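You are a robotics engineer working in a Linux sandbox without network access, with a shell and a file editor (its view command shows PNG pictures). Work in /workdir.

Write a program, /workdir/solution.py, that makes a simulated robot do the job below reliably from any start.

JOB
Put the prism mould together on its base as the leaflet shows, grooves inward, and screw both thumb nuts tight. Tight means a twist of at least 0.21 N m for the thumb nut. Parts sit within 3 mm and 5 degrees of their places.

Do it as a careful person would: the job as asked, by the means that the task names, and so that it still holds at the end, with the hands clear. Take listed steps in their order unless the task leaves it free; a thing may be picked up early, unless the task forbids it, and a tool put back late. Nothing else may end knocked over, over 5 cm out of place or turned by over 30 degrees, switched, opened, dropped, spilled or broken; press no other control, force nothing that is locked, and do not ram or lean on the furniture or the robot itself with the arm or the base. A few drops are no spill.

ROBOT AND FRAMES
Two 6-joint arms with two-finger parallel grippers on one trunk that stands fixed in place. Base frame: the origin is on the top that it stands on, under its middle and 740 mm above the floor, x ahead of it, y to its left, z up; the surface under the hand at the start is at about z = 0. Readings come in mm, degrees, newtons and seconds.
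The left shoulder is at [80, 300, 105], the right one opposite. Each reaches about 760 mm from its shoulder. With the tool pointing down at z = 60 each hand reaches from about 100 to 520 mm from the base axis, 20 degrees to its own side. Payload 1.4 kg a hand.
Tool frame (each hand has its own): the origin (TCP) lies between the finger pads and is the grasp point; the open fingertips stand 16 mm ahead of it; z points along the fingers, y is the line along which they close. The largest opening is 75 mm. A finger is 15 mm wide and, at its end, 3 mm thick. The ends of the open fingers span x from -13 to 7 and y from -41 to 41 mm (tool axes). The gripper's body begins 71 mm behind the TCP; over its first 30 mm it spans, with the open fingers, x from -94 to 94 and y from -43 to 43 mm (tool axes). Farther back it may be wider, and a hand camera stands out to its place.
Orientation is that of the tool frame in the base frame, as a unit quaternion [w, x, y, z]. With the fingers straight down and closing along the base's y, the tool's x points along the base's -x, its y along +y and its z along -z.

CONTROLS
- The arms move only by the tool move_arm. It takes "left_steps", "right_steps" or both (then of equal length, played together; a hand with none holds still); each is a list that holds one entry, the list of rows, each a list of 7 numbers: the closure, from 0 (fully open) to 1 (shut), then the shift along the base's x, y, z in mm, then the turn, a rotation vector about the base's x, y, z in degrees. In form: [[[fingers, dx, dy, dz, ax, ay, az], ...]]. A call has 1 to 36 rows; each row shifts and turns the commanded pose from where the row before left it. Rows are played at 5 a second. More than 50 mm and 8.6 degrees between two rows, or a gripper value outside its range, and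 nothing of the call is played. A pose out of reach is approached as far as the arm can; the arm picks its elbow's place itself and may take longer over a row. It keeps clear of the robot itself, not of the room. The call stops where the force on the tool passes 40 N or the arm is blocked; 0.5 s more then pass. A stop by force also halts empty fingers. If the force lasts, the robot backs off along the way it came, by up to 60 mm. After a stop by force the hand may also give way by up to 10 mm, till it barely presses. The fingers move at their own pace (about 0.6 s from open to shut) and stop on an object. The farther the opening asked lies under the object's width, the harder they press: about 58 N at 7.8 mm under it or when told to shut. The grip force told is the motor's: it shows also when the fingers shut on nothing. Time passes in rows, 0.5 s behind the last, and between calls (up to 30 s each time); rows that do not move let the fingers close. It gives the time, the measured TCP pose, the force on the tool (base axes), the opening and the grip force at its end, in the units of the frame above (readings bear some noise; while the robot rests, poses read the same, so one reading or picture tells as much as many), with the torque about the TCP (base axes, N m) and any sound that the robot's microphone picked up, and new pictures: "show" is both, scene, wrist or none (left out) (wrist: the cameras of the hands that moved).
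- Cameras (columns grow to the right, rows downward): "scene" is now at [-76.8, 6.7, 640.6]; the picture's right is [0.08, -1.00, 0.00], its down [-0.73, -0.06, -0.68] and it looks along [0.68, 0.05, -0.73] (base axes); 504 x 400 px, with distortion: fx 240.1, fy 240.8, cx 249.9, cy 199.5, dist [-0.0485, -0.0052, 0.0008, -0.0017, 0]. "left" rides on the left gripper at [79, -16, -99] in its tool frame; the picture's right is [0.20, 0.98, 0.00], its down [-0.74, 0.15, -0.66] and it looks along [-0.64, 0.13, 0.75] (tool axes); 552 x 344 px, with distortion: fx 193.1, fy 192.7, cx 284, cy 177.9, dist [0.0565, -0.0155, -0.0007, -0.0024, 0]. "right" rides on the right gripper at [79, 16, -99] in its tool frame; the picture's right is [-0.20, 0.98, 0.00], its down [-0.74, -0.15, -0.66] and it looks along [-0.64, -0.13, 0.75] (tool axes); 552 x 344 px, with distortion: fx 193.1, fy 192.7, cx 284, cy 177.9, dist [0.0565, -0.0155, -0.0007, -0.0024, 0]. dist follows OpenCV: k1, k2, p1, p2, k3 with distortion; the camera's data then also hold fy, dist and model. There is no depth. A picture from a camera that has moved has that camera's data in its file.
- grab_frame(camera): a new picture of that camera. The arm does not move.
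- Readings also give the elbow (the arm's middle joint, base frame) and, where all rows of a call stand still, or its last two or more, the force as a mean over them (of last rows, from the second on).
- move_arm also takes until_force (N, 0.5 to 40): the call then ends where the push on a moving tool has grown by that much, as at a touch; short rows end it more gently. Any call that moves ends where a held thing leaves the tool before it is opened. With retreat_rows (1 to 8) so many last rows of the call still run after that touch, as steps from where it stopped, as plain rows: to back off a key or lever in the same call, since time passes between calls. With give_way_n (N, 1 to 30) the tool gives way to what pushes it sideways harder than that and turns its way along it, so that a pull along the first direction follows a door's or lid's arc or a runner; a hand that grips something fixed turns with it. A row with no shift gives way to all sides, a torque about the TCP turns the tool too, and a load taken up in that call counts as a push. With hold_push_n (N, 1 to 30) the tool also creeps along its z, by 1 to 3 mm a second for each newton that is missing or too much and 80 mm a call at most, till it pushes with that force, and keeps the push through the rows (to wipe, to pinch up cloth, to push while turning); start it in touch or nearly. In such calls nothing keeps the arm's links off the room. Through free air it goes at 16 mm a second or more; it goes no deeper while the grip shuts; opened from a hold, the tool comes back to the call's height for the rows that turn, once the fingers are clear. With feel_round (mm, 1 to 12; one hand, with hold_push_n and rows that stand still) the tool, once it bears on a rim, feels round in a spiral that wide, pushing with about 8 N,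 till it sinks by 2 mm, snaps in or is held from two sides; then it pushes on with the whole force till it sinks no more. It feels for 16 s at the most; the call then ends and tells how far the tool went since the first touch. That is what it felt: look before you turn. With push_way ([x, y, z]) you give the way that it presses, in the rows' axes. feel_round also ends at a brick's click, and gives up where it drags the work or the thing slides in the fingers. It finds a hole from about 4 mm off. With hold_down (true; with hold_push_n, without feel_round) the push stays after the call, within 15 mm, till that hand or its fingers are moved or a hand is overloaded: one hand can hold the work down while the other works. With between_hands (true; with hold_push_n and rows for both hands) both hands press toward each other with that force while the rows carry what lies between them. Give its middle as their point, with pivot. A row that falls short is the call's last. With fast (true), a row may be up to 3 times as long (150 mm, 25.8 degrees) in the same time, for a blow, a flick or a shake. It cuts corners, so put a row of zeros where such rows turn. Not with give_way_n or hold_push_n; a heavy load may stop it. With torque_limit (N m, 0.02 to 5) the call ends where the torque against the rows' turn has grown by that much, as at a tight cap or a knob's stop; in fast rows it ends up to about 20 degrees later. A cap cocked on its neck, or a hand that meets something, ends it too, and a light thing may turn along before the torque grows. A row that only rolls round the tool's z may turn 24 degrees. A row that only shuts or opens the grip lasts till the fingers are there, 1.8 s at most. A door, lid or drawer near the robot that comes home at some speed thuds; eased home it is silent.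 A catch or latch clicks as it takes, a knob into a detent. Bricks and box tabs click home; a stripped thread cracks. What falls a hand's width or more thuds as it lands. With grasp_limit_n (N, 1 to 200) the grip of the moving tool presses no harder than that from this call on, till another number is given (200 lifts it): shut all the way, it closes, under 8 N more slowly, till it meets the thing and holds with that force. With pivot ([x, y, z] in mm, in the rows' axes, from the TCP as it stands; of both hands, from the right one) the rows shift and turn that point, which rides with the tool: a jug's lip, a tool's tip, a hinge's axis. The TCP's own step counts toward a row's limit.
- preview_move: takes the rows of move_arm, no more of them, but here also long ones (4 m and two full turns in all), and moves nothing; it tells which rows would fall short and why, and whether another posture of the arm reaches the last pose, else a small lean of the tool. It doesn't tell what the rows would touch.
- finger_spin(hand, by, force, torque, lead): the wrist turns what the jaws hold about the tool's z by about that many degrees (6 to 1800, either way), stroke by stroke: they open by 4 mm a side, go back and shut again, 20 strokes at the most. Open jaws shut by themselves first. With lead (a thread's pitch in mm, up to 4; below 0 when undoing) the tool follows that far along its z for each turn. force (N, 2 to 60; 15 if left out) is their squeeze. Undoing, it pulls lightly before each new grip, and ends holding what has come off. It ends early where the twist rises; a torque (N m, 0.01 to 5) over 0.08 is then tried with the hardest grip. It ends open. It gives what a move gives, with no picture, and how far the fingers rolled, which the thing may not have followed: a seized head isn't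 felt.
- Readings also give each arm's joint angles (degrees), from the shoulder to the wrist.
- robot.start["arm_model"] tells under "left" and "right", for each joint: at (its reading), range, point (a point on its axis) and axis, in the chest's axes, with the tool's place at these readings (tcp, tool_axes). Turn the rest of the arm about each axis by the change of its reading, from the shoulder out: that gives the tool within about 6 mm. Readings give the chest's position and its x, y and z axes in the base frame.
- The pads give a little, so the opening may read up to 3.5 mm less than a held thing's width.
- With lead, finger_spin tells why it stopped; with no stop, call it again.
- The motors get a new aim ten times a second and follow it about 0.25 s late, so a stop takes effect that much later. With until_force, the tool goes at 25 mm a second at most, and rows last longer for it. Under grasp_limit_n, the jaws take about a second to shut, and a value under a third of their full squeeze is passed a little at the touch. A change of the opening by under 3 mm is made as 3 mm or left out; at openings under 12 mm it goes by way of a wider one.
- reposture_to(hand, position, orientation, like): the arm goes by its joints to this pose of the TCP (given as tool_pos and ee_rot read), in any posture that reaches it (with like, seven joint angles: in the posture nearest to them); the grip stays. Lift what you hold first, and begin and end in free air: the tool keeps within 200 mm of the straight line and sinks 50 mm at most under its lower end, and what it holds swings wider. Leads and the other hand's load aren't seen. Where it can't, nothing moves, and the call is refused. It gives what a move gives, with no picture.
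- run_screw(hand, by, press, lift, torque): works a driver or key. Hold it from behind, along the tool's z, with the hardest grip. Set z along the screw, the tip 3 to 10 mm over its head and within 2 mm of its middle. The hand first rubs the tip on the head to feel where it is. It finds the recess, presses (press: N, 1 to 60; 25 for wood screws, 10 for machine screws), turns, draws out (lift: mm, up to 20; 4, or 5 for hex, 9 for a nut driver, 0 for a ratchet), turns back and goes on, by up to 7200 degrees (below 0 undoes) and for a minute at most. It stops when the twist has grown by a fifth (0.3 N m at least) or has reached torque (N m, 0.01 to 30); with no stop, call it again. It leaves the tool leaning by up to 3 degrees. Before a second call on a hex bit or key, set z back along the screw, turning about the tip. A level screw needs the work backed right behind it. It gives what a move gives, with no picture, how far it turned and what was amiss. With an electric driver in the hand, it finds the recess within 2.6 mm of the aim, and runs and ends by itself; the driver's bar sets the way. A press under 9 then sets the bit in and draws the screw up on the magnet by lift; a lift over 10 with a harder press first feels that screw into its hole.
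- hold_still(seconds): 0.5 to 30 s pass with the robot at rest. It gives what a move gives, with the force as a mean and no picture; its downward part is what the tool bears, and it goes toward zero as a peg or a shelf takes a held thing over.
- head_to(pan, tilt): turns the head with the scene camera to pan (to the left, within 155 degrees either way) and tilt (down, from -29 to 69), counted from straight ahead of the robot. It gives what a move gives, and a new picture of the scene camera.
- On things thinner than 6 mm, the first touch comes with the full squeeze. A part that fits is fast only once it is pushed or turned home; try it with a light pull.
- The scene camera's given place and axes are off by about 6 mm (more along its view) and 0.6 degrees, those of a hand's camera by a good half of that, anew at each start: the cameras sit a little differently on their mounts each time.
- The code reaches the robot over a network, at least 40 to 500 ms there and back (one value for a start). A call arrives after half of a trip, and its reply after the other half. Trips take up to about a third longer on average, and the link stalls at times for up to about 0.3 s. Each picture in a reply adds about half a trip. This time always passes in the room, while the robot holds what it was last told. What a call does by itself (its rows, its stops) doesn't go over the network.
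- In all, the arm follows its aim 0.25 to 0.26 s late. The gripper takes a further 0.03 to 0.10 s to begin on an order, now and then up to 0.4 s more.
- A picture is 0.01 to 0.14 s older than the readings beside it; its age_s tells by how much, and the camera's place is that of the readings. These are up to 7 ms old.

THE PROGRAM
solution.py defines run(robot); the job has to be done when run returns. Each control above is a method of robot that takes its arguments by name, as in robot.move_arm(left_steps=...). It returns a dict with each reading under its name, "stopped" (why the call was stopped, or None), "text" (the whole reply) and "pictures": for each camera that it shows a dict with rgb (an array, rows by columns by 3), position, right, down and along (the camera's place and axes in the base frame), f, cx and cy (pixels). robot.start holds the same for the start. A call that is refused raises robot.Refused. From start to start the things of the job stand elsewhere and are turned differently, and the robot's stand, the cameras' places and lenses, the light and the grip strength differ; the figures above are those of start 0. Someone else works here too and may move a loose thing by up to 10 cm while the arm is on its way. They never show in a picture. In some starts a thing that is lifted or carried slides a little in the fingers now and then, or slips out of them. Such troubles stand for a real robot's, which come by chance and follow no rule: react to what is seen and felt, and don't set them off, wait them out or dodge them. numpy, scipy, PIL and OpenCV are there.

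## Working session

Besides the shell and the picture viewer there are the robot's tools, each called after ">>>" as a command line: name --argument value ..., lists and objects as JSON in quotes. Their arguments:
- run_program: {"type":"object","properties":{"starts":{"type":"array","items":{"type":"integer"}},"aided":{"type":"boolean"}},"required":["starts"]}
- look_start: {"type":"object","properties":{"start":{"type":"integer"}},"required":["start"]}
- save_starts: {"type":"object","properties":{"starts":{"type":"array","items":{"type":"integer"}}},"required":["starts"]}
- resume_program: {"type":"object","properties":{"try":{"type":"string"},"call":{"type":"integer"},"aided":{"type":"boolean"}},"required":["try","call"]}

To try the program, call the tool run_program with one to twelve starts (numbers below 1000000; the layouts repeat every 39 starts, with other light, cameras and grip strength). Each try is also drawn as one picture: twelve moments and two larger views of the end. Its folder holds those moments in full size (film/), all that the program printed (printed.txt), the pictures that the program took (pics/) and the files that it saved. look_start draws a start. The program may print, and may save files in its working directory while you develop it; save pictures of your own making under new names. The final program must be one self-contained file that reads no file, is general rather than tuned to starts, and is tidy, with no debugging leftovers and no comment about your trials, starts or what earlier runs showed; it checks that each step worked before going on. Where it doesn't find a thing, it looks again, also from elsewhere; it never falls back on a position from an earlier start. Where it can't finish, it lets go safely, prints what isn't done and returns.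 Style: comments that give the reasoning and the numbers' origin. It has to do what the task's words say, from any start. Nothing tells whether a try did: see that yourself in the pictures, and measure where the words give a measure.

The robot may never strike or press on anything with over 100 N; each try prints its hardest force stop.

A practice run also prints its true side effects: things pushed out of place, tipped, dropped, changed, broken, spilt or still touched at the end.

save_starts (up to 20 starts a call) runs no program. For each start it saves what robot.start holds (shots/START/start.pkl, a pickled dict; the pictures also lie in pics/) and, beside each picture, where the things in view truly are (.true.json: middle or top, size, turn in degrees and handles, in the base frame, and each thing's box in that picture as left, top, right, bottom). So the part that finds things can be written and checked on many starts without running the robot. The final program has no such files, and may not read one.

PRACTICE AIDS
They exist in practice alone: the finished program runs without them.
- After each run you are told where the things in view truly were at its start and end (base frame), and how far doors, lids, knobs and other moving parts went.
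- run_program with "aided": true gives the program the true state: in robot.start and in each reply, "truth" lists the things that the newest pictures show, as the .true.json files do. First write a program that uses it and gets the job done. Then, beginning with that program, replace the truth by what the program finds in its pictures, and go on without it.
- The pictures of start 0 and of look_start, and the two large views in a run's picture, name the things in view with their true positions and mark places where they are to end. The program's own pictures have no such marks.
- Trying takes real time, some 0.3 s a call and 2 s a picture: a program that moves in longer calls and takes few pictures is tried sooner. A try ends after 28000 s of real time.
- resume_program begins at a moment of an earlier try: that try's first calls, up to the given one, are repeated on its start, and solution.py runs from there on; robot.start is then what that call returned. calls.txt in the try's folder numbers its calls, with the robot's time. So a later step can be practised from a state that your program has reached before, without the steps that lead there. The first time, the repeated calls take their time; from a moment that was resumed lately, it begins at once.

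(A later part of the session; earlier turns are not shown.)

```bash
cd /workdir; ls; wc -l src/*.py; cat droptest.py; cat devrun.py; cat dev_stub.py; cat solution.py
```

```text
__pycache__
build.sh
collect.py
dev.py
dev_stub.py
devrun.py
dropdata.py
drops.pkl
droptest.py
ds.py
dv.py
e1.py
e2.py
e3.py
e4.py
ed.py
ef.py
ev.py
exp.py
kin.py
main.py
mock.py
mock2.py
mods.py
off.py
old
ov.py
pics
probe.py
rl.py
runs
sh.py
shots
sm.sh
solution.py
src
start0
t1.py
t10.py
t11.py
t12.py
t2.py
t20.py
t21.py
t22.py
t23.py
t24.py
t25.py
t26.py
t27.py
t28.py
t29.py
t3.py
t30.py
t31.py
t32.py
t33.py
t34.py
t35.py
t36.py
t37.py
t38.py
t39.py
t4.py
t40.py
t41.py
t42.py
t43.py
t44.py
t5.py
t6.py
t7.py
t8.py
t9.py
tidy.py
tl.py
topple.py
v
z.py
   80 src/a_geometry.py
  257 src/b_shapes.py
  364 src/c_vision.py
  115 src/ca_search.py
  311 src/d_arm.py
  796 src/f_job.py
 1923 total
from devrun import *
import main,random
def truthline(job,k): return [(t['centre'],t.get('yaw'),t.get('tilt')) for t in job.robot.truth or [] if t['name'].split()[-1]==k]
_hunt=Job.hunt; C=[0]
def hunt(job,view,part):
    C[0]+=1
    pickle.dump(dict(job=snapshot(job),arm=view.camera.parent.name,rgb=cv2.imencode('.png',view.rgb)[1],focal=view.focal,centre=view.centre,dist=view.dist,truth=job.robot.truth,part=job.parts.index(part)),open('looks/hunt%d.pkl'%C[0],'wb'))
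    r=_hunt(job,view,part); view.last=lastfit(view,[part]); cv2.imwrite('looks/hunt%d.jpg'%C[0],draw(view,2)[...,::-1],[1,90])
    log('   HUNT',C[0],r,truthline(job,role(part.kind))); return r
Job.hunt=hunt
def dropping(job,step,rows):
    first=[True]
    def act():
        if first.pop() if first else False:
            _ins=job.insert
            def ins(*a): DROP[0]=rows; return _ins(*a)
            if rows<0: DROP[0]=4
            else: job.insert=ins
            try: job.place(step)
            finally: DROP[0]=None; job.__dict__.pop('insert',None)
        else: job.place(step)
    job.persist(act); builtins.print('done',step,'c%d'%job.robot.n)
def tumble(job,step,rng):
    part=job.select(step); job.doubtful.add(part); plan=min((job.choose(a,part) for a in job.arms),key=lambda p:p.cost); arm=plan.arm
    job.hover(part,plan); job.pick(part,plan)
    spot=job.beside(arm,rng.uniform(-45,-20),rng.uniform(190,230))@upright(yaw=rng.uniform(-80,80))
    T=spot@grip(0,0,62,0,0); job.travel(arm,T); arm.move(spot@grip(0,0,62,0,62)); arm.set_opening(50); arm.set_opening(0)
    def act():
        if arm.opening<5 and arm.held: raise Trouble('tumbled')
        p=job.select(step); job.doubtful.add(p); job.fetch(p,step); job.recover(); job.placed[step]=p; p.hand_over(job.base,np.zeros(6)); job.doubtful.discard(p)
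    job.persist(act); builtins.print('done',step,'c%d'%job.robot.n)
def body(job):
    rng=random.Random(seed(job)+SEED); typ=TYPES.get(seed(job),seed(job)%3); log('TYPE',typ,seed(job))
    P=lambda s: job.persist(partial(job.place,s)); D=lambda s: dropping(job,s,rng.randint(2,28)); S=STEPS
    try:
        if typ==0: D(S[0]); D(S[1]); D(S[2])
        if typ==1: P(S[0]); P(S[1]); D(S[2]); D(S[3]); D(S[4]); D(S[5])
        if typ==2:
            job.survey()
            for s in (S[7],S[9],S[8],S[10]): tumble(job,s,rng)
        if typ==3:
            for s in S[:6]: P(s)
            for s in S[6:10]: D(s)
    except Trouble as e: log('Not done',e)
    job.recover(); job.park(*job.arms)
TYPES={}; SEED=0
def assign(d):
    for s,t in d.items():
        st=pickle.load(open('/workdir/shots/%d/start.pkl'%s,'rb')); p=st['left_tool_pos']+st['right_tool_pos']
        TYPES[int(sum(abs(a)*10*(i+1) for i,a in enumerate(p)))]=t
"""dev wrapper: logging, truth"""
import main, pickle, time, traceback, re, os, copy, sys, io, builtins
from main import *
from dv import *
LOG=[None]; OUT=[]
def log(*a):
    s=' '.join(map(str,a)); LOG[0].write(s+'\n'); LOG[0].flush()
    if re.match('Trouble|Not done|Traceback',s): builtins.print('c%d'%JOB[0].robot.n,s[:150] if s[:5]!='Trace' else s[-500:])
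main.print=log
class Rec:
    def __init__(s,r): s._r=r; s.start=r.start; s.Refused=r.Refused; s.n=0; s.truth=r.start.get('truth'); s.t=0; s.log=[]
    def __getattr__(s,k):
        f=getattr(s._r,k)
        def g(**kw):
            job=JOB[0]
            if k=='move_arm' and DROP[0] is not None:
                name=[a for a in kw if a.endswith('_steps')][0]; rows=kw[name][0]; arm=getattr(job,name[:-6])
                if arm.held and len(rows)>2:
                    if DROP[0]>=len(rows): DROP[0]-=len(rows)
                    else:
                        n=DROP[0]; DROP[0]=None; c=1-(arm.opening+9)/75
                        rows=(rows[:n]+[[c,*r[1:]] for r in rows[n:n+3]])[:35]+[[c,0,0,0,0,0,0]]
                        f(**{name:[rows]}); s.n+=1; r=f(**{name:[[[1,0,0,0,0,0,0]]*3]}); s.n+=1
                        log('FORCED DROP',arm.held.kind,n)
                        return dict(r,stopped='the held thing left the tool (forced)')
            r=f(**kw); s.n+=1; s.t=r.get('t',s.t)
            if r.get('truth'): s.truth=r['truth']
            s.log.append((k,kw,{a:b for a,b in r.items() if a!='pictures'}))
            t=[l for l in r['text'].split('\n') if not re.match(r'(t:|left_|right_|chest|head|left joints|right joints|picture|truth|stops so far)',l)]
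            if t and k!='grab_frame': log('   TEXT',s.n,k,str(t)[:400])
            return r
        return g
N=[0]; JOB=[None]; DROP=[None]
class P(pickle.Pickler):
    def persistent_id(s,o):
        if isinstance(o,Rec): return 'robot'
        if isinstance(o,Shape):
            for k,v in SHAPES.items():
                if v is o: return k
        if isinstance(o,dict) and 'rgb' in o and 'along' in o: return 'none'
class U(pickle.Unpickler):
    robot=None
    def persistent_load(s,k): return s.robot if k=='robot' else SHAPES.get(k)
def snapshot(job):
    f=io.BytesIO(); P(f).dump(job); return f.getvalue()
def restore(b,robot=None):
    u=U(io.BytesIO(b)); u.robot=robot; return u.load()
_correct=View.correct
def correct(self,groups,*a,**k):
    job=JOB[0]; wanted=[t for g in groups for t in g]
    if job is None: return _correct(self,groups,*a,**k)
    n=N[0]; N[0]+=1; arm=self.camera.parent; ix=lambda t: job.parts.index(t) if t in job.parts else -1
    pickle.dump(dict(job=snapshot(job),arm=arm and arm.name,ids=[[ix(t) for t in g] for g in groups],jolts={ix(t):j for t,j in dict((a and a[0]) or {}).items()},rgb=cv2.imencode('.png',self.rgb)[1],focal=self.focal,centre=self.centre,dist=self.dist,call=job.robot.n,truth=job.robot.truth),open('looks/%03d.pkl'%n,'wb'))
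    pre=self.camera.pose; f=_correct(self,groups,*a,**k); d=step_between(pre,self.camera.pose)
    if wanted:
        self.last=lastfit(self,wanted); cv2.imwrite('looks/%03d.jpg'%n,draw(self,2)[...,::-1],[1,90])
    log('    [%d c%d t%.0f %s] %s | %s'%(n,job.robot.n,job.robot.t,arm.name[0] if arm else 's',d.round(1),' '.join('%s%d:%.2f'%(t.kind[0].upper() if t.parent is arm else t.kind[0],t.marks,t.match) for t in wanted if t.marks>9)))
    return f
View.correct=correct
_persist=Job.persist; K=[0]
def persist(self,action):
    pickle.dump(dict(job=snapshot(self),call=self.robot.n),open('looks/step_%d.pkl'%K[0],'wb')); log('CALL',self.robot.n,'t',self.robot.t,'step',K[0]); K[0]+=1
    _persist(self,action)
    log('   truth',[t for t in truth_things(self.robot.truth or []) if t[0]=='base' or abs(t[2]-60)<150])
Job.persist=persist
def go(robot,body=None,resume=None):
    os.makedirs('looks',exist_ok=True); r=Rec(robot); t0=time.time(); LOG[0]=open('dev.txt','w')
    try:
        if resume:
            d=pickle.load(open(resume,'rb')); job=restore(d['job'],r); r.n=d['call']
        else: job=Job(r)
        JOB[0]=job; (body or Job.assemble)(job)
    except Exception: log(traceback.format_exc())
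    pickle.dump(r.log,open('log.pkl','wb'))
    log('real s',time.time()-t0,'cpu',time.process_time())

def seed(job):
    p=job.robot.start['left_tool_pos']+job.robot.start['right_tool_pos']; return int(sum(abs(a)*10*(i+1) for i,a in enumerate(p)))
import sys; sys.path.insert(0,'/workdir')
import devrun
def run(robot): devrun.go(robot)
import sys; sys.path.insert(0,'/workdir')
import devrun, droptest
droptest.assign({2:0,4:0,5:0,6:0,7:1,9:1,10:1,11:1,13:2,14:2,16:2,18:2})
def run(robot): devrun.go(robot,droptest.body)
```

```bash
cd /workdir; cat src/f_job.py
```

```text
# ---------------------------------------------------------------------------- ways to hold a part

def grip(x, y, z, yaw, lean):
    """A tool pose in a part's frame; `lean` tilts the hand toward its camera's side."""
    return upright(x, y, z, yaw) @ FINGERS_DOWN @ pose(rotation=turn((0, -lean, 0)))


def bar_grips(shifts, leans, x=0.0, top=WALL_HEIGHT, yaws=(0,)):
    """Grips across a bar, 8 mm under its top and shifted along it toward the camera, with costs."""
    return [(upright(x, yaw=yaw) @ grip(-shift, 0, top - 8, 0, lean), cost + abs(lean - leans[0]) / 10)
            for yaw in yaws for shift, cost in shifts.items() for lean in leans]


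def flat_grips(side):
    """Grips on the edges of a fallen bar, by the half that will lie away from the other hand.

    It is only 10 mm high, so the fingertips go right down to the floor.
    """
    return [(grip(-shift * side, 0, 16 + abs(lean) / 7, yaw, lean), (shift - 15 + abs(lean)) / 5)
            for yaw in (0, 180) for shift in (15, 35) for lean in (0, 12, -12)]


def tipping_grips(height, by_ends=False):
    """Grips on a toppled ring's middle at that height, best with the fingers pointing away from its top.

    The camera lets the hand lean by 40 degrees and its heel by 30 the other way. By its ends it can only be moved.
    """
    ways = [(180, 40, 0), (0, -30, 0), (180, 25, 3), (0, -15, 3), (0, 0, 8), (180, 0, 10)] + [(90, 0, 14), (270, 0, 14)] * by_ends
    return [(grip(0, 0, height, yaw, lean) @ upright(z=-max(9, (18 - height) / np.cos(lean * RAD))), cost)
            for yaw, lean, cost in ways]


class Handling:
    def __init__(self, weight, width, spare, grips, turns, entry, end=(0, 0, 0)):
        self.weight = weight    # from how far it pulls the arm down
        self.width = width      # between the pads
        self.spare = spare      # room left on each side while the fingers go down over it
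        self.grips = grips      # tool poses in the part's frame, with costs
        self.turns = turns      # turns about its upright axis that leave it the same
        self.entry = entry      # how far above its seat it meets what guides it
        self.end = end          # one of the two points of its underside that have to go in


ANY_TURN = range(0, 360, 10)
HANDLING = {
    # The fingers must pass beside the stud, so a plate is held 17 mm past its middle.
    'plate': Handling(7.2, 12, 9, bar_grips({-17: 0, 45: 4}, (0, -5, 5, 10, 15, 20), yaws=(0, 180)), [0], FENCE_TOP - BASE_TOP, (95, 0, 0)),
    # Held toward the camera, a wall shows it the end that goes into the groove.
    'wall': Handling(5.2, 10, 9, bar_grips({20: 0, 10: 0.5, 30: 0.5, 0: 1.5}, (5, 0, 10, 15, 20, 25, 30)), [0, 180], WALL_HEIGHT, (83, 0, 0)),
    'hopper': Handling(5.5, 5, 9, bar_grips({15: 0, 0: 0.5, 30: 1}, (20, 10, 15, 25, 30, 35, 40), 25, HOPPER_HEIGHT, (90, -90)),
                       [0, 180], STUD_TOP - BASE_TOP - WALL_HEIGHT, (0, STUD_Y, 0)),
    # The fingertips stand 16 mm ahead of the tool's origin, so they end 3 mm above a ring's underside.
    'collar': Handling(0.5, 22, 8, [(grip(0, 0, 20, 0, lean), lean / 10) for lean in (0, 10, 20)], ANY_TURN,
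                       STUD_TOP - BASE_TOP - WALL_HEIGHT - EAR_HEIGHT),
    'nut': Handling(0.7, 27.5, 8, [(grip(0, 0, 19, 0, 0), 0)], ANY_TURN,
                    STUD_TOP - BASE_TOP - WALL_HEIGHT - EAR_HEIGHT - COLLAR_HEIGHT - THREAD),
    'fallen wall': Handling(5.2, 40, 4.5, None, [0], 0, (83, 0, 0)),
    'supine plate': Handling(7.2, 40, 4.5, None, [0], 0, (95, 0, 0)),
    'prone plate': Handling(7.2, 40, 4.5, None, [0], 0, (95, 0, 0)),
    'fallen collar': Handling(0.5, 23, 7, tipping_grips(11, by_ends=True), [0, 180], 0),
    'fallen nut': Handling(0.7, 27.5, 8, tipping_grips(13.8), [0], 0),
    'upturned nut': Handling(0.7, 27.5, 8, tipping_grips(5.4), ANY_TURN, 0),
}
# A bar is taken from the other hand well to one side of it, and leaning, since it is held high.
OFFERED_GRIPS = bar_grips({40: 0, 30: 1}, (25, 20, 30), yaws=(0, 180))

# What may have happened to a thing since it was last seen (see View.correct).
PUSHED = (6, 6, 0, 0, 0, 3)             # on the table
SLID = (4, 0.1, 4, 0.3, 4, 0.3)         # between the pads, in tool axes
SHIFTED = (4, 2, 3, 1.5, 2, 1)          # on the base
TWIST = 0.45            # N m above what is read while the nut runs free: the 0.21 asked, and room for error
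ROUND_NUT = 44.0        # the opening at which the fingers go round a nut
NUT_SEAT = BASE_TOP + WALL_HEIGHT + EAR_HEIGHT + COLLAR_HEIGHT
MAST = np.array([(0, 0, z, 55) for z in range(0, 300, 20)])      # the robot keeps its hands out of these balls
SCREWED = (0, 0, 3, 0, 0, 0)            # on a stud
PLAY = (0.6, 0.6, 0.02, 0.1, 0.1, 0.3)  # what a seat leaves open


def drawn_in(T):
    """For a level hand, the pose 100 mm back with the fingers down. Swung while level, it would sweep far out."""
    return pose(T[:3, 3] - 100 * T[:3, 2], turn(90 * np.cross(T[:3, 2], (0, 0, -1))) @ T[:3, :3])


# ---------------------------------------------------------------------------- the job

class Job:
    def __init__(self, robot):
        self.robot, self.belief = robot, Belief()
        self.left, self.right = self.arms = [Arm(robot, name, self.belief) for name in ('left', 'right')]
        self.scene = Thing(self.belief, 'camera', camera_pose(robot.start['pictures']['scene']), (5, 4, 5, 0.4, 0.4, 0.4))
        self.parts = [Thing(self.belief, kind, np.eye(4), np.zeros(6)) for kind in LOOKS for _ in range(LOOKS[kind].count)]
        self.base, self.lost = self.parts[0], set(self.parts)
        self.doubtful = set()                   # parts that may have been dropped or knocked over
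        self.probe = Thing(self.belief, None, np.eye(4), np.zeros(6))       # stands in for one of them in trial fits
        self.failures = []                      # the parts that could not be picked up, with the grips tried
        self.placed, self.origins = {}, {}      # the parts by their steps; where each was taken from
        self.out = set(self.arms)               # the arms that are not parked
        self.meeting_place = np.eye(4)
        for arm in self.arms:
            View(robot.start['pictures'][arm.name], arm.camera, []).correct([[arm.fingers]])

    @property
    def things(self):
        """The parts whose places are known."""
        return [part for part in self.parts if part not in self.lost and part.parent not in self.lost]

    def other(self, arm):
        return self.right if arm is self.left else self.left

    # ---- seeing

    def view(self, arm):
        view = View(arm.picture(), arm.camera, self.things)
        for piece in gripper_pieces(arm.opening):
            view.block(carry(inv(arm.camera.local), piece), 3)
        return view

    def look(self, arm, jolts=()):
        """Takes a picture with this hand and corrects the belief; gives the things that it showed."""
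        for thing in self.things:
            if thing.parent is None:
                self.belief.loosen(thing.slot, (0.05, 0.05, 0, 0, 0, 0.02))
        mould = [self.base, *self.placed.values()]
        groups = [mould] + [[thing] for thing in self.things if thing not in mould]
        groups = [group for group in groups if norm(group[0].pose[:2, 3] - arm.pose[:2, 3]) < 160 + 40 * (group is mould)]
        if arm.opening > FULL_OPENING - 0.6 and arm.closure == 0:
            groups.append([arm.fingers])
        return self.view(arm).correct(groups, jolts)

    def see(self, arm, jolts):
        """A look that has to show all these things."""
        found = self.look(arm, jolts)
        for thing in jolts:
            if thing not in found or thing.marks > 15 and thing.match < thing.enough:
                if thing.parent is self.base and thing not in self.placed.values():
                    self.lost.add(thing)
                raise Trouble(f'the {thing.kind} is not where it was expected')

    def take_up(self, view, part, T, depth, tilt):
        """Takes a part that has been found at T as known, with that much doubt about its height and tilt."""
        b = self.belief
        self.lost.discard(part)
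        view.things = self.things
        part.put(T, (4, 4, 0, 0, 0, 2))
        if part.kind == 'plate':
            view.face(part)
        # Fitted from a wide doubt, its place gets tied to the camera's error.
        b.loosen(part.slot, (15, 15, depth, tilt, tilt, 0))
        b.x, b.P = view.fit([part], b.x, (2.5, 2))[:2]
        b.loosen(part.slot, (1.5, 1.5, depth / 5, tilt / 2, tilt / 2, 0.7))
        print('found', part.kind, part.pose[:3, 3], round(yaw_of(part.pose), 1), 'tilt', turn_vector(part.pose[:3, :3] @ turn((0, 0, -yaw_of(part.pose))))[:2])

    def search(self, view):
        """Takes up those of the lost parts that this view shows standing upright."""
        search = Search(view)
        search.cover(self.things)
        for kind in LOOKS:
            missing = [part for part in self.parts if part in self.lost and role(part.kind) == kind]
            finds = list(itertools.islice(search.find(kind), len(missing)))
            moves = np.reshape([norm((T - part.pose)[:2, 3]) for T in finds for part in missing], (len(finds), len(missing)))
            for i, j in zip(*linear_sum_assignment(np.sqrt(moves))):        # most parts are where they were
                T, part = finds[i], missing[j]
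                if part is self.base:       # it looks the same both ways round, but the parts on it are counted from one end
                    T = T @ upright(yaw=180 * (T[:3, 0] @ part.pose[:3, 0] < 0))
                elif self.base not in self.lost and (np.abs((inv(self.base.pose) @ T)[:2, 3]) < BASE_SIZE).all():
                    T = lifted(T, BASE_TOP - T[2, 3])
                part.kind = kind
                self.take_up(view, part, T, 0.02 if part is self.base else 0.3, 0.01)
                search.cover(self.things)
        return search

    def hunt(self, view, part):
        """Tries every way in which a part may lie under the hand; gives whether one of them shows."""
        name, probe, eye = role(part.kind), self.probe, view.camera.pose[:3, 3]
        others = [thing for thing in self.things if thing is not part]
        search, view.things = Search(view), others
        search.cover([thing for thing in others if role(thing.kind) == name])
        search.explain(others)
        tilt, best = 0.5 if name in RINGS else 4, (0, None, None)
        if part not in self.lost:       # what is believed already has a head start
            view.things = [*others, part]
            best = (1.15 * merit(view.best_fit([part])), None, None)
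        view.things = [*others, probe]
        for probe.kind, T in search.candidates(name, view.camera.parent.pose[:2, 3]):
            probe.put(T, (2, 2, 2, tilt, tilt, 12 if probe.kind in ('fallen collar', 'fallen nut') else 2))
            probe.loosen_along((T[:3, 3] - eye) * 12 / (eye[2] - T[2, 3]))
            fit = view.best_fit([probe])
            if merit(fit) > best[0]:
                best = merit(fit), probe.kind, view.camera.pose @ inv(view.camera.frame(fit.x)[0]) @ probe.frame(fit.x)[0]
        score, kind, T = best
        print('hunt', name, round(score, 1), kind)
        if kind in TOPPLED and name not in RINGS:
            # A bar doesn't swap ends as it falls. A wall's ends are alike, but its top falls away from where it stood.
            was, now = part.pose @ TOPPLED.get(part.kind, np.eye(4)), T @ TOPPLED[kind]
            if (now[:3, 2] @ (T - was)[:3, 3] if part.kind == 'wall' else now[:3, 0] @ was[:3, 0]) < 0:
                T = T @ upright(yaw=180)
        if kind:
            part.kind = kind
            self.take_up(view, part, T, 12, tilt)
        return score > 0

    def examine(self, part):
        """Looks down from up to three sides on where a part is thought to be. A find counts if it shows mid-picture."""
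        kind, last, lost = part.kind, part.pose, part in self.lost
        for pan in (0, 60, -60):
            for _ in range(3):
                spot = part.pose[:2, 3]
                arm = min(self.arms, key=lambda arm: norm(spot - arm.points[0, :2]))
                x, y = spot - arm.points[0, :2]
                self.look_from(arm, self.beside(arm, np.arctan2(y, x) / RAD * arm.side, np.clip(np.hypot(x, y), 160, 370))
                               @ upright(yaw=pan * arm.side))
                self.look(arm)
                if not self.hunt(self.view(arm), part):
                    break
                if norm(part.pose[:2, 3] - spot) < 45:
                    return
            part.kind = kind
            part.put(last, (4, 4, 0.3, 0.01, 0.01, 2))
            if lost:
                self.lost.add(part)

    def survey(self):
        """Finds all loose parts afresh, with the arms out of the way; the hands look for what stays hidden."""
        self.park(*self.arms)
        loose = {part for part in self.things if part.parent is None}
        self.lost |= loose
        picture = self.robot.grab_frame(camera='scene')['pictures']['scene']
        self.meeting_place = self.search(View(picture, self.scene, self.things)).meeting_place()
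        self.doubtful |= loose & self.lost - {self.base}
        for arm in self.arms:
            if self.base not in self.lost:      # the base's known shape shows how far the arm's readings are off
                self.look_from(arm, self.base.pose @ upright(-50, 60 * arm.side))
                self.see(arm, {self.base: PUSHED})
        for part in self.parts:
            if part in self.doubtful and self.base not in self.lost:
                self.examine(part)
        for pan, arm in itertools.product((0, -60, 45), self.arms):
            missing = [part for part in self.parts if part in self.lost]
            if missing:
                self.look_from(arm, self.beside(arm, pan))
                self.look(arm)
                self.search(self.view(arm))
                for part in missing:
                    if part in self.doubtful and self.base not in self.lost:
                        if part not in self.lost or self.hunt(self.view(arm), part):
                            self.examine(part)
        if self.base in self.lost:
            raise Trouble('the base is not to be seen')

    def look_from(self, arm, spot):
        self.park(self.other(arm))
        arm.closure = 0.0
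        self.travel(arm, lifted(spot, 135) @ FINGERS_DOWN)

    # ---- keeping clear

    def clearance(self, arm, poses, opening, without=None, load=None):
        """Distance, at each tool pose, between the hand (with its load) and the other parts' edges."""
        housing = carry(arm.camera.local, corners((-21, 21), (-21, 21), (-25, 0)))
        pieces = gripper_pieces(opening) + [housing, HEEL]
        if load:
            pieces += [carry(load.local, corners(*box.T)) for box in load.shape.boxes]
        hulls = [np.unique(ConvexHull(piece).equations.round(3), axis=0) for piece in pieces]
        others = [thing for thing in self.things if thing not in (without, load)]
< truncated lines 266-497 >
..., -tip, 0)))
            ways.append((spot @ upright(z=-carry(T, part.shape.point)[:, 2].min() * bool(tip), yaw=yaw) @ T, -tip / 4))
        goals, gains = zip(*ways)
        goal = goals[np.argmin(self.strain(arm, part, [self.over(arm, T, 0) for T in goals], 30, arm.opening + 8) + gains)]
        print('  set down', turn_vector(turn((0, 0, -yaw_of(goal))) @ goal[:3, :3]))
        self.park(self.other(arm))
        self.travel(arm, self.over(arm, goal, 25))
        self.look(arm, {part: SLID})
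        arm.move(self.over(arm, goal, 6), speed=40)
        self.lower(arm, goal)
        self.let_go(arm)
        part.put(upright(*part.pose[:2, 3], spot[2, 3], yaw_of(part.pose)), (2, 2, 0.02, 0.01, 0.01, 1))

    # ---- screwing

    def arc(self, arm, nut, step=7.5):
        """Joint angles, `step` degrees apart, for a clockwise stroke about a nut.

        At long reach the wrist's limit cuts the circle into two arcs. The hand keeps to the one that
        it is in, and leans a little only if both are too short.
        """
        centre = upright(*nut.pose[:2, 3], NUT_SEAT + 18)
        q = arm.joints_for([centre @ upright(yaw=yaw) @ FINGERS_DOWN for yaw in np.arange(0, 360, step)], lean=True)
        q = q[np.argsort(arm.clockwise * q[:, 5])]
        lean, within = np.arccos(-arm.poses_at(q)[:, 2, 2].clip(-1, 1)) / RAD, np.abs(q[:, 5]) < arm.limits()[5, 1] - 0.5
        for most in (0.3, 1.5, 3, 5):
            fits = within & (lean < most)
            arcs = [q[list(run)] for ok, run in itertools.groupby(range(len(q)), fits.__getitem__) if ok]
            path = max(arcs, key=lambda arc: len(arc) * step - 0.3 * np.abs(arc[:, 5] - arm.joints[5]).min(), default=[])
            if len(path) * step >= 60:
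                return path
        raise Trouble('a nut is out of reach')

    def stroke(self, arm, nut, step):
        """The part of the arc that still lies ahead of the hand."""
        path = self.arc(arm, nut, step)
        return path[arm.clockwise * (path[:, 5] - arm.joints[5]) > 0]

    def reach_round(self, arm, nut):
        """Puts the open fingers round a nut on its stud."""
        arm.closure = 1 - ROUND_NUT / FULL_OPENING
        self.park(self.other(arm))
        self.travel(arm, lifted(arm.poses_at(self.arc(arm, nut)[:1])[0], 35))
        self.see(arm, {self.base: PUSHED, nut: SCREWED})
        arm.move(arm.poses_at(self.arc(arm, nut)[:1])[0], speed=40)

    def wind_back(self, arm, nut):
        """Takes the open fingers round the nut to where a stroke begins, and centres them."""
        path = self.arc(arm, nut)
        arm.follow([*path[arm.clockwise * (path[:, 5] - arm.joints[5]) < 0][::-1], path[0]])
        self.see(arm, {self.base: PUSHED, nut: SCREWED})
        for _ in range(3):
            if not arm.inch(arm.poses_at(self.arc(arm, nut)[:1])[0], np.zeros(3), 0, hover=0, tolerance=1.5):
                break
        print('  stroke', len(path), 'nut', nut.local[2, 3], 'off', step_between(arm.pose, nut.pose)[:3])

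    def end_stroke(self, arm, nut, start):
        """Lets go of the nut, which has followed the last joint since that stood at `start`; gives the angle."""
        angle = arm.clockwise * (arm.joints[5] - start)
        nut.anchor = lifted(nut.anchor, -angle / 360 * PITCH)
        self.belief.loosen(nut.slot, (0.05, 0.05, 0.2, 0, 0, 0))
        arm.closure = 1 - ROUND_NUT / FULL_OPENING
        arm.relax()
        return angle

    def run_down(self, side):
        """Screws a nut down to just above its collar.

        Tightened alone, it would tip the hopper about the end plate and lift the other ear off.
        """
        arm, nut = self.left if side > 0 else self.right, self.placed['nut', side]
        self.reach_round(arm, nut)
        idle, turned = [], 0.0
        for _ in range(60):
            self.wind_back(arm, nut)
            left = nut.local[2, 3] - NUT_SEAT - 0.65
            if left < 0.2:
                arm.idle_twist = np.median(idle or [arm.idle_twist])
                return
            if left > THREAD + 3 - turned / 360 * PITCH * 0.7:      # it lags far behind its thread
                break
            self.grasp(arm, nut, 20)
            start = arm.joints[5]
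            if arm.follow(self.stroke(arm, nut, 7.5)[:int(left / PITCH * 360 / 7.5)], free=False, torque_limit=0.3):
                idle.append(arm.twist())
            print('    w', arm.opening, arm.reply[arm.name + '_force'], arm.reply[arm.name + '_torque'], arm.lag)
            turned += self.end_stroke(arm, nut, start)
        raise Trouble('a nut does not go down its thread')

    def tighten(self, arm, nut):
        """Turns a nut on till it takes the twist.

        Against a tight nut, the soft wrist builds up 0.14 N m for each degree. So the steps are
        short enough to read the twist after each of them and stop in time.
        """
        self.reach_round(arm, nut)
        for _ in range(6):
            self.wind_back(arm, nut)
            self.grasp(arm, nut)
            start, twist, path = arm.joints[5], 0, self.stroke(arm, nut, 1.25)
            while twist < TWIST and len(path) > 3:
                path = path[3 if twist < 0.15 else 1:]
                arm.follow(path[:1], free=False)
                twist = arm.twist() - arm.idle_twist
                print('    twist', round(twist, 2), arm.lag, round(arm.joints[5], 1), arm.opening)
            print('TIGHT', arm.name, self.end_stroke(arm, nut, start))
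            if twist >= TWIST:
                arm.move(lifted(arm.pose, 35), speed=50)
                if abs(nut.local[2, 3] - NUT_SEAT) > 2.5:
                    raise Trouble('a nut has jammed before reaching its collar')
                return
        raise Trouble('a nut does not get tight')

    # ---- the steps

    def seat(self, step):
        """Where the part of this step belongs, in the base's frame."""
        kind, where = step
        if kind == 'plate':         # its grooves, on its -y side, face the middle
            return upright(0, where * PLATE_Y, BASE_TOP, 90 - 90 * where)
        if kind == 'wall':          # between the grooves' floors, as the plates truly stand in their holders
            a, b = (carry(self.placed['plate', side].local, (where * side, -2, 0)) for side in (1, -1))
            return upright(*(a + b)[:2] / 2, BASE_TOP, np.arctan2(a[1] - b[1], a[0] - b[0]) / RAD)
        below = {'hopper': 0, 'collar': EAR_HEIGHT, 'nut': EAR_HEIGHT + COLLAR_HEIGHT + THREAD}[kind]
        return upright(0, where * STUD_Y, BASE_TOP + WALL_HEIGHT + below)

    def sits(self, part, step):
        """Whether the part is in the place of this step, within the task's 3 mm and 5 degrees (as far as can be seen)."""
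        misses = [step_between(self.base.pose @ self.seat(step) @ upright(yaw=yaw), part.pose) for yaw in HANDLING[step[0]].turns]
        return part.kind == step[0] and any(norm(m[:2]) < 3 and abs(m[2]) < 3.5 and norm(m[3:5]) < 5 > abs(m[5]) for m in misses)

    def held_out(self, arm):
        """The pose in which a level hand offers a fallen bar: top up, clear of the studs, in the other hand's reach."""
        spot = np.array([260, -70 * arm.side, 163])
        x, y, _ = spot - arm.points[0]
        return upright(*spot, np.arctan2(y, x) / RAD - 90) @ pose(rotation=turn((90, 0, 0)))

    def stand_for(self, arm, part):
        """Where a hand can stand a bar that it has from the other one.

        A wall has room where that hand found its plate. A plate goes across the empty base, beside the studs,
        from where a quarter turn either way takes it to a seat.
        """
        if part.kind == 'wall':
            return self.origins[self.placed['plate', arm.side]]
        spot = self.base.pose @ upright(-45, -25 * len(self.placed), BASE_TOP, 90)
        return spot @ upright(yaw=180 * (spot[1, 0] * arm.side * (part.pose[:3, 0] @ arm.pose[:3, 0]) < 0))

    def stand_up(self, part):
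        """Lifts a fallen bar by its edges and holds it out upright; gives the hand that is to take it.

        No hand can set it down that way, as one finger is then beneath it.
        """
        plan = self.easiest(part, [self.choose(arm, part, self.held_out(arm), grips=flat_grips(arm.side)) for arm in self.arms])
        arm = plan.arm
        self.hover(part, plan)
        self.pick(part, plan)
        level = self.over(arm, self.held_out(arm), 0)
        self.travel(arm, drawn_in(level))
        arm.move(level)
        self.look(arm, {part: SLID})
        lying, part.kind = TOPPLED[part.kind], role(part.kind)
        self.origins[part] = self.origins[part] @ lying
        part.put(part.local @ lying, (3, 3, 3, 2, 2, 2), arm)
        return self.other(arm)

    def turn_over(self, part):
        """Takes a toppled ring with the hand leaning one way, and lets it go leaning the other.

        A collar falls on its foot from 48 degrees on, a nut from 55, an upturned nut on its side from 66.
        """
        plan = self.easiest(part, [self.choose(arm, part) for arm in self.arms])
        self.hover(part, plan)
        self.pick(part, plan)
        self.set_down(plan.arm, self.meeting_place, (0, 40, 55, 62, 70, 76) if abs(plan.hold[1, 1]) > 0.9 else [0])
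        self.lost.add(part)
        self.examine(part)
        if part in self.lost:
            raise Trouble(f'the {role(part.kind)} is not where it was put down')

    def fetch(self, part, step):
        """Picks up the part with a hand that can also put it in for this step; gives the plan."""
        kind, _ = step
        goal, rise, arms = self.base.pose @ self.seat(step), HANDLING[kind].entry + 12, self.arms
        for _ in range(7):
            if part.kind != kind and kind in RINGS:
                self.turn_over(part)
            elif part.kind != kind:
                arms = [self.stand_up(part)]
            elif kind == 'plate' and part.parent in self.arms:      # held as it is offered, it would not pass the stud
                plan = self.easiest(part, [self.choose(arms[0], part)])
                if self.hover(part, plan):
                    self.pick(part, plan)
                    self.set_down(plan.arm, self.origins[part])
                    arms = self.arms
            else:
                plans = [self.choose(arm, part, goal, rise) for arm in arms]
                if kind in RINGS and min(plan.cost for plan in plans) > 12 and norm((part.pose - self.meeting_place)[:2, 3]) > 30:
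                    # Neither hand reaches both the part and its seat, so it is passed on by way of the table.
                    plan = self.easiest(part, [self.choose(arm, part, self.meeting_place, 30) for arm in arms])
                    self.hover(part, plan)
                    self.pick(part, plan)
                    self.set_down(plan.arm, self.meeting_place)
                    continue
                plan = self.easiest(part, plans)
                if self.hover(part, plan):
                    self.pick(part, plan)
                    return plan
        raise Trouble(f'the {kind} does not get into a hand')

    def select(self, step):
        """The part to take next.

        What lies on the base or on other things goes first. A fallen one goes last, when its neighbours
        are out of the fingers' way, and so does one that can't be picked up for now.
        """
        loose = [part for part in self.things if role(part.kind) == step[0] and part not in self.placed.values()]
        if not loose:
            raise Trouble(f'no {step[0]} is to be seen')
        goal, failed = self.base.pose @ self.seat(step), [part for part, *_ in self.failures]
        return min(loose, key=lambda part: (failed.count(part) // 2, part.pose[2, 3] < BASE_TOP - 2.5,
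                                            part.kind in TOPPLED, norm((part.pose - goal)[:2, 3])))

    def place(self, step):
        print('STEP', step)
        part = self.select(step)
        self.doubtful.add(part)
        if self.sits(part, step):       # it has dropped into its place
            part.put(self.seat(step), PLAY, self.base)
        else:
            plan = self.fetch(part, step)
            self.insert(plan.arm, part, lambda: self.seat(step) @ upright(yaw=plan.seat_turn))
            if not self.sits(part, step):
                raise Trouble(f'the {part.kind} does not sit in its place')
        self.doubtful.remove(part)
        self.placed[step] = part

    def recover(self):
        """Empties the hands and takes them up out of the way."""
        for arm in sorted(self.arms, key=lambda arm: arm.held is not None):
            part = arm.held
            if part and arm.opening > HANDLING[part.kind].width - 4.5:
                self.set_down(arm, self.origins[part])
            elif part:
                part.put(part.pose, np.zeros(6))
                self.lost.add(part)
                arm.held, arm.load = None, NO_LOAD
            elif arm.closure == 1:
                arm.set_opening(min(arm.opening + 16, FULL_OPENING))
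            if arm in self.out:
                arm.move(lifted(arm.pose, max(125 - arm.pose[2, 3], 5)), speed=60)

    def persist(self, action):
        """Does a step; after a trouble it looks at everything afresh and tries again."""
        for attempt in range(8):
            try:
                if attempt or self.base in self.lost:
                    self.recover()
                    self.survey()
                return action()
            except (Trouble, self.robot.Refused) as trouble:
                print('Trouble:', trouble)
        raise Trouble('eight attempts have failed')

    def tighten_both(self):
        """Tightening the second nut may ease the first, so that is tried again."""
        for arm in (self.left, self.right, self.left):
            self.tighten(arm, self.placed['nut', arm.side])

    def steps(self):
        for step in STEPS:
            yield f'put the {step[0]} at {step[1]} in its place', partial(self.place, step)
            if step[0] == 'nut':
                yield f'screw the nut at {step[1]} down', partial(self.run_down, step[1])
        yield 'tighten both nuts', self.tighten_both

    def assemble(self):
        steps = list(self.steps())
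        try:
            while steps:
                self.persist(steps[0][1])
                steps.pop(0)
        except Trouble:
            print('Not done:', '; '.join(name for name, _ in steps))
        for _ in range(3):
            try:
                self.recover()
                return self.park(*self.arms)
            except (Trouble, self.robot.Refused) as trouble:
                print('Trouble:', trouble)


# `over` is the lift from the grip that puts the fingertips level with the part's top.
Plan = namedtuple('Plan', 'cost arm number hold over pick_turn seat_turn')
STEPS = [('plate', 1), ('plate', -1), *(('wall', x) for x in GROOVES[::-1]), ('hopper', 0),
         ('collar', -1), ('collar', 1), ('nut', -1), ('nut', 1)]


def run(robot):
    Job(robot).assemble()
```

```bash
cd /workdir; sed -n 262,500p src/f_job.py
```

```text
        if load:
            pieces += [carry(load.local, corners(*box.T)) for box in load.shape.boxes]
        hulls = [np.unique(ConvexHull(piece).equations.round(3), axis=0) for piece in pieces]
        others = [thing for thing in self.things if thing not in (without, load)]
        balls = np.vstack([MAST] + [np.c_[carry(thing.pose, thing.shape.point), np.abs(thing.shape.radius)][::2] for thing in others])
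        points, radii = balls[:, :3], balls[:, 3]
        result = []
        for T in poses:
            near = norm(points - T[:3, 3], axis=1) < 190
            local = carry(inv(T), points[near])
            gaps = [((local @ hull[:, :3].T + hull[:, 3]).max(1) - radii[near]).min(initial=99) for hull in hulls]
            result.append(min(*gaps, carry(T, np.vstack([housing, HEEL]))[:, 2].min() - TRAY_FLOOR))
        return np.array(result)

    def travel(self, arm, goal):
        """Goes up, across and down to `goal`, as low as leaves 15 mm of room on the way across."""
        if arm.pose[2, 2] > -0.5:
            arm.move(drawn_in(arm.pose))
        start, ways = arm.pose, []
        lowest = max(start[2, 3], goal[2, 3])
        for height in np.arange(lowest, max(lowest + 20, 220), 10):
            a, b = lifted(start, height - start[2, 3]), lifted(goal, height - goal[2, 3])
            across = arm.swing(a, b, 200)
            room = self.clearance(arm, arm.poses_at(across), arm.opening, load=arm.held).min()
            ways.append((min(room, 15) - 0.05 * height, a, across, b))      # beside the mast, height gains nothing
            if room > 15:
                break
        _, a, across, b = max(ways, key=lambda way: way[0])
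        self.out.add(arm)
        arm.follow([*arm.line(start, a, 100), *across, *arm.line(b, goal, 100)])

    def beside(self, arm, pan, distance=215):
        """A spot on the table near the arm's foot, turned outward by `pan` from straight ahead."""
        return pose(arm.points[0] * (1, 1, 0)) @ upright(yaw=pan * arm.side) @ upright(distance)

    def park(self, *arms):
        """Swings the hands out to their own sides, where they hide little and are in no one's way."""
        for arm in arms:
            if arm in self.out and not arm.held:
                self.travel(arm, lifted(self.beside(arm, 45), 135) @ FINGERS_DOWN)
                self.out.remove(arm)

    # ---- choosing a grip

    def strain(self, arm, part, poses, rise, opening):
        """Cost of working at each tool pose: joints near their limits, the hand near other things."""
        poses = np.array(poses)
        room = np.minimum(arm.room(poses), arm.room(lifted(poses, rise)))
        cost = np.maximum(4 - room, 0) + 10 * np.maximum(-room, 0)
        gap = self.clearance(arm, poses[room > -6], opening, without=part)
        cost[room > -6] += 0.5 * np.maximum(6 - gap, 0) + 5 * np.maximum(1.5 - gap, 0)
        return cost + np.abs(arm.joints_for(poses)[:, 5]) / 100

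    def choose(self, arm, part, goal=None, rise=0, grips=None):
        """The grip, and the turns of the part and of its goal, with which both ends are easiest."""
        how = HANDLING[part.kind]
        holds, own_costs = zip(*grips or (OFFERED_GRIPS if part.parent in self.arms else how.grips))
        costs = np.zeros((2, len(holds), len(how.turns)))
        for cost, T, up, spare in zip(costs, (part.pose, goal), (55, rise), (how.spare, 3)):
            if T is not None:
                poses = [T @ upright(yaw=yaw) @ hold for hold in holds for yaw in how.turns]
                cost.flat = self.strain(arm, part, poses, up, how.width + 2 * spare)
        total = costs.min(2).sum(0) + own_costs + [4 * self.failures.count((part, arm, k)) for k in range(len(holds))]
        k = total.argmin()
        print('choose', arm.name, part.kind, k, costs[0][k].min(), costs[1][k].min())
        over = part.shape.boxes[:, 1, 2].max() - holds[k][2, 3] + 16
        return Plan(total[k], arm, k, holds[k], over, *(how.turns[cost[k].argmin()] for cost in costs))

    def easiest(self, part, plans):
        plan = min(plans, key=lambda plan: plan.cost)
        if plan.cost > 60:
            self.failures.append((part, None, None))
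            raise Trouble(f'no hand can take the {part.kind}')
        return plan

    # ---- picking up

    def grasp(self, arm, part, force=200):
        arm.set_opening(0, grasp_limit_n=force)
        print('  closed', arm.opening, arm.reply[arm.name + '_grip_force'])
        if not -4 < arm.opening - HANDLING[part.kind].width < 2:
            raise Trouble(f'the fingers closed to {arm.opening:.0f} mm on the {part.kind}')

    def hover(self, part, plan):
        """Goes over a part and finds it from close by. Gives False if it faces the other way than planned."""
        arm = plan.arm
        part.anchor = part.anchor @ upright(yaw=plan.pick_turn)
        self.park(self.other(arm))
        arm.closure = 0.0
        self.travel(arm, lifted(part.pose @ plan.hold, plan.over + 35))
        if role(part.kind) in ('plate', 'wall'):      # pushed lengthwise, most of its edges would still match
            part.loosen_along(25 * part.local[:3, 0])
        self.see(arm, {part: PUSHED})
        return not (part.kind == 'plate' and self.view(arm).face(part))

    def pick(self, part, plan):
        how, arm, hold, over = HANDLING[part.kind], plan.arm, plan.hold, plan.over
        arm.closure = 1 - (how.width + 2 * how.spare) / FULL_OPENING
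        arm.move(lifted(part.pose @ hold, over + 6), speed=60)
        self.see(arm, {part: PUSHED})
        self.failures.append((part, arm, plan.number))      # till the fingers have it
        arm.move(part.pose @ hold, speed=50)
        self.see(arm, {part: PUSHED})
        for _ in range(4):
            if not arm.inch(part.pose @ hold, np.zeros(3), 40, hover=0, tolerance=1.0):
                break
        print('  grasp miss', step_between(arm.pose, part.pose @ hold))
        if norm(step_between(arm.pose, part.pose @ hold)[:3]) > 7:
            raise Trouble(f'the hand does not get round the {part.kind}')
        self.grasp(arm, part)
        self.failures.pop()
        giver = self.other(arm) if self.other(arm).held else None
        self.origins[part] = self.stand_for(arm, part) if giver else part.pose
        # The pads centre it and square it up; along them it stays as it stood.
        part.hand_over(arm, (0.4, 3, 0.3, 2, 0.3, 2))
        part.constrain(inv(hold), (99, 0.3, 99, 0.6, 99, 0.4))
        arm.held, arm.load = part, (carry(part.local, (0, 0, part.shape.boxes[:, 1, 2].max() / 2)), how.weight)
        arm.band_doubt[:, 0, 0] += (0.03 * how.weight) ** 2
        if giver:
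            giver.held, giver.load = None, NO_LOAD
            giver.set_opening(FULL_OPENING)
            arm.relax()
            giver.move(giver.pose @ upright(z=-45), speed=40)
            self.park(giver)
        else:
            arm.move(lifted(arm.pose, 25), speed=50)
        self.see(arm, {part: SLID})
        print('  held', step_between(inv(hold), part.local), arm.reply[arm.name + '_force'])

    # ---- putting down

    def heights(self, part, goal):
        """How far the two ends of the part's underside are above their places."""
        ends = np.outer((1, -1), HANDLING[part.kind].end)
        return (carry(part.pose, ends) - carry(goal, ends))[:, 2]

    def over(self, arm, goal, height):
        """The tool pose that has the held part at `height` above its goal."""
        return lifted(goal, height) @ inv(arm.held.local)

    def line_up(self, arm, goal, entry):
        """Inches the held part over the mouth of its seat; gives how far that shifted it."""
        part, before = arm.held, arm.held.pose
        for tolerance in (0.5, 0.5, 0.5, 0.6, 0.6, 0.7, 0.7, 0.8, 0.9, 1.0):
            if not arm.inch(self.over(arm, goal, entry), part.local[:3, 3], norm(HANDLING[part.kind].end), 5, tolerance):
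                break
            print('     inch', step_between(lifted(goal, entry), part.pose), 'step', arm.last[0], 'short', arm.last[1])
        return norm(step_between(before, part.pose)[:3])

    def enter(self, arm, goal, jolts):
        """Lets the lined-up part into the mouth of its seat; gives whether both its ends are well inside."""
        part, entry = arm.held, HANDLING[arm.held.kind].entry
        for depth in (4, 9, 14):        # a loaded shoulder may stick
            arm.sink(part.local[:3, 3], self.heights(part, goal()).mean() - entry + depth)
            print('  touch', step_between(lifted(goal(), entry), part.pose))
            if self.heights(part, goal()).mean() < entry - 0.5:
                break
        for depth in (13, 19):
            arm.move(self.over(arm, goal(), entry - depth), speed=25, free=False)
            self.belief.loosen(self.base.slot, (0.3, 0.3, 0, 0, 0, 0.1))
            self.belief.loosen(part.slot, (0.3, 0.1, 0.3, 0.3, 0.5, 0.2))
            self.see(arm, jolts)
            print('  entered', self.heights(part, goal()) - entry, step_between(goal(), part.pose), arm.reply[arm.name + '_force'])
            inside = entry - self.heights(part, goal()).max()
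            if not 1.5 < inside < 4.5:      # the lead-in is about 1.5 mm deep; short of that it rests on the rim
                break
        return inside >= 4.5

    def insert(self, arm, part, seat):
        """Lowers the held part into its seat, a function that gives its pose on the base."""
        how = HANDLING[part.kind]
        jolts = {self.base: PUSHED, part: SLID}

        def goal():
            return self.base.pose @ seat()

        aside = upright(15, -12 * np.sign(seat()[1, 3])) if part.kind == 'plate' else np.eye(4)
        self.travel(arm, self.over(arm, self.base.pose @ aside @ seat(), how.entry + 28))
        self.belief.loosen(part.slot, (0.7, 0.1, 0.7, 0.2, 0.7, 0.1))
        self.see(arm, jolts)
        arm.move(self.over(arm, goal(), how.entry + 7), speed=40)
        for attempt in range(4):
            for _ in range(4):
                self.see(arm, jolts)
                print('  align', step_between(lifted(goal(), how.entry), part.pose), 'short', arm.last[1])
                if self.line_up(arm, goal(), how.entry) < 3:
                    break
            if self.enter(arm, goal, jolts):
                break
            arm.move(self.over(arm, goal(), how.entry + 8), speed=40, free=False)
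            arm.relax()
        else:
            raise Trouble(f'the {part.kind} does not go in')
        for _ in range(4):
            if self.lower(arm, goal()):
                break
            # It has caught on an edge or slid in the fingers; lifted a little, it can centre itself again.
            arm.move(self.over(arm, goal(), self.heights(part, goal()).max() + 4), speed=25)
            self.see(arm, jolts)
        else:
            raise Trouble(f'the {part.kind} does not go down to its seat')
        self.belief.loosen(self.base.slot, (0.5, 0.5, 0, 0, 0, 0.2))
        self.let_go(arm)
        part.put(seat(), PLAY, self.base)
        self.see(arm, {self.base: PUSHED, part: SHIFTED})
        print('  placed', step_between(seat(), part.local), part.match)

    def lower(self, arm, goal):
        """Lets the held part down till it stands; gives whether that is at its goal.

        The soft arm presses with 0.7 N per mm that it aims too deep. Under that push, the height
        as reckoned from the joints may be up to 6 mm too great; the look after letting go tells better.
        """
        part, height = arm.held, np.inf
        for depth in (4, 9, 14):
            arm.move(self.over(arm, goal, -depth), speed=40, free=False)
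            print('  down', self.heights(part, goal), step_between(goal, part.pose), arm.reply[arm.name + '_force'])
            before, height = height, self.heights(part, goal).max()
            if not 2 < height < 8 + depth / 2 or before - 0.5 < height:
                break
        return self.heights(part, goal).mean() < 8

    def let_go(self, arm):
        part = arm.held
        part.hand_over(None, (0.5, 0.5, 0.5, 0.5, 0.5, 0.3))
        arm.held, arm.load = None, NO_LOAD
        arm.relax()
        arm.set_opening(max(HANDLING[part.kind].width, arm.opening) + 8)
        arm.band_doubt[:, 0, 0] += (0.03 * HANDLING[part.kind].weight) ** 2
        arm.move(lifted(arm.pose, 35), speed=50)

    def set_down(self, arm, spot, tips=(0,)):
        """Puts the held part down, turned as suits the hand, and tipped about its y by the most that it can."""
        part, ways = arm.held, []
        for yaw, tip in itertools.product(ANY_TURN if role(part.kind) in RINGS else HANDLING[part.kind].turns, tips):
            T = pose(rotation=turn((0, -tip, 0)))
            ways.append((spot @ upright(z=-carry(T, part.shape.point)[:, 2].min() * bool(tip), yaw=yaw) @ T, -tip / 4))
        goals, gains = zip(*ways)
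        goal = goals[np.argmin(self.strain(arm, part, [self.over(arm, T, 0) for T in goals], 30, arm.opening + 8) + gains)]
```

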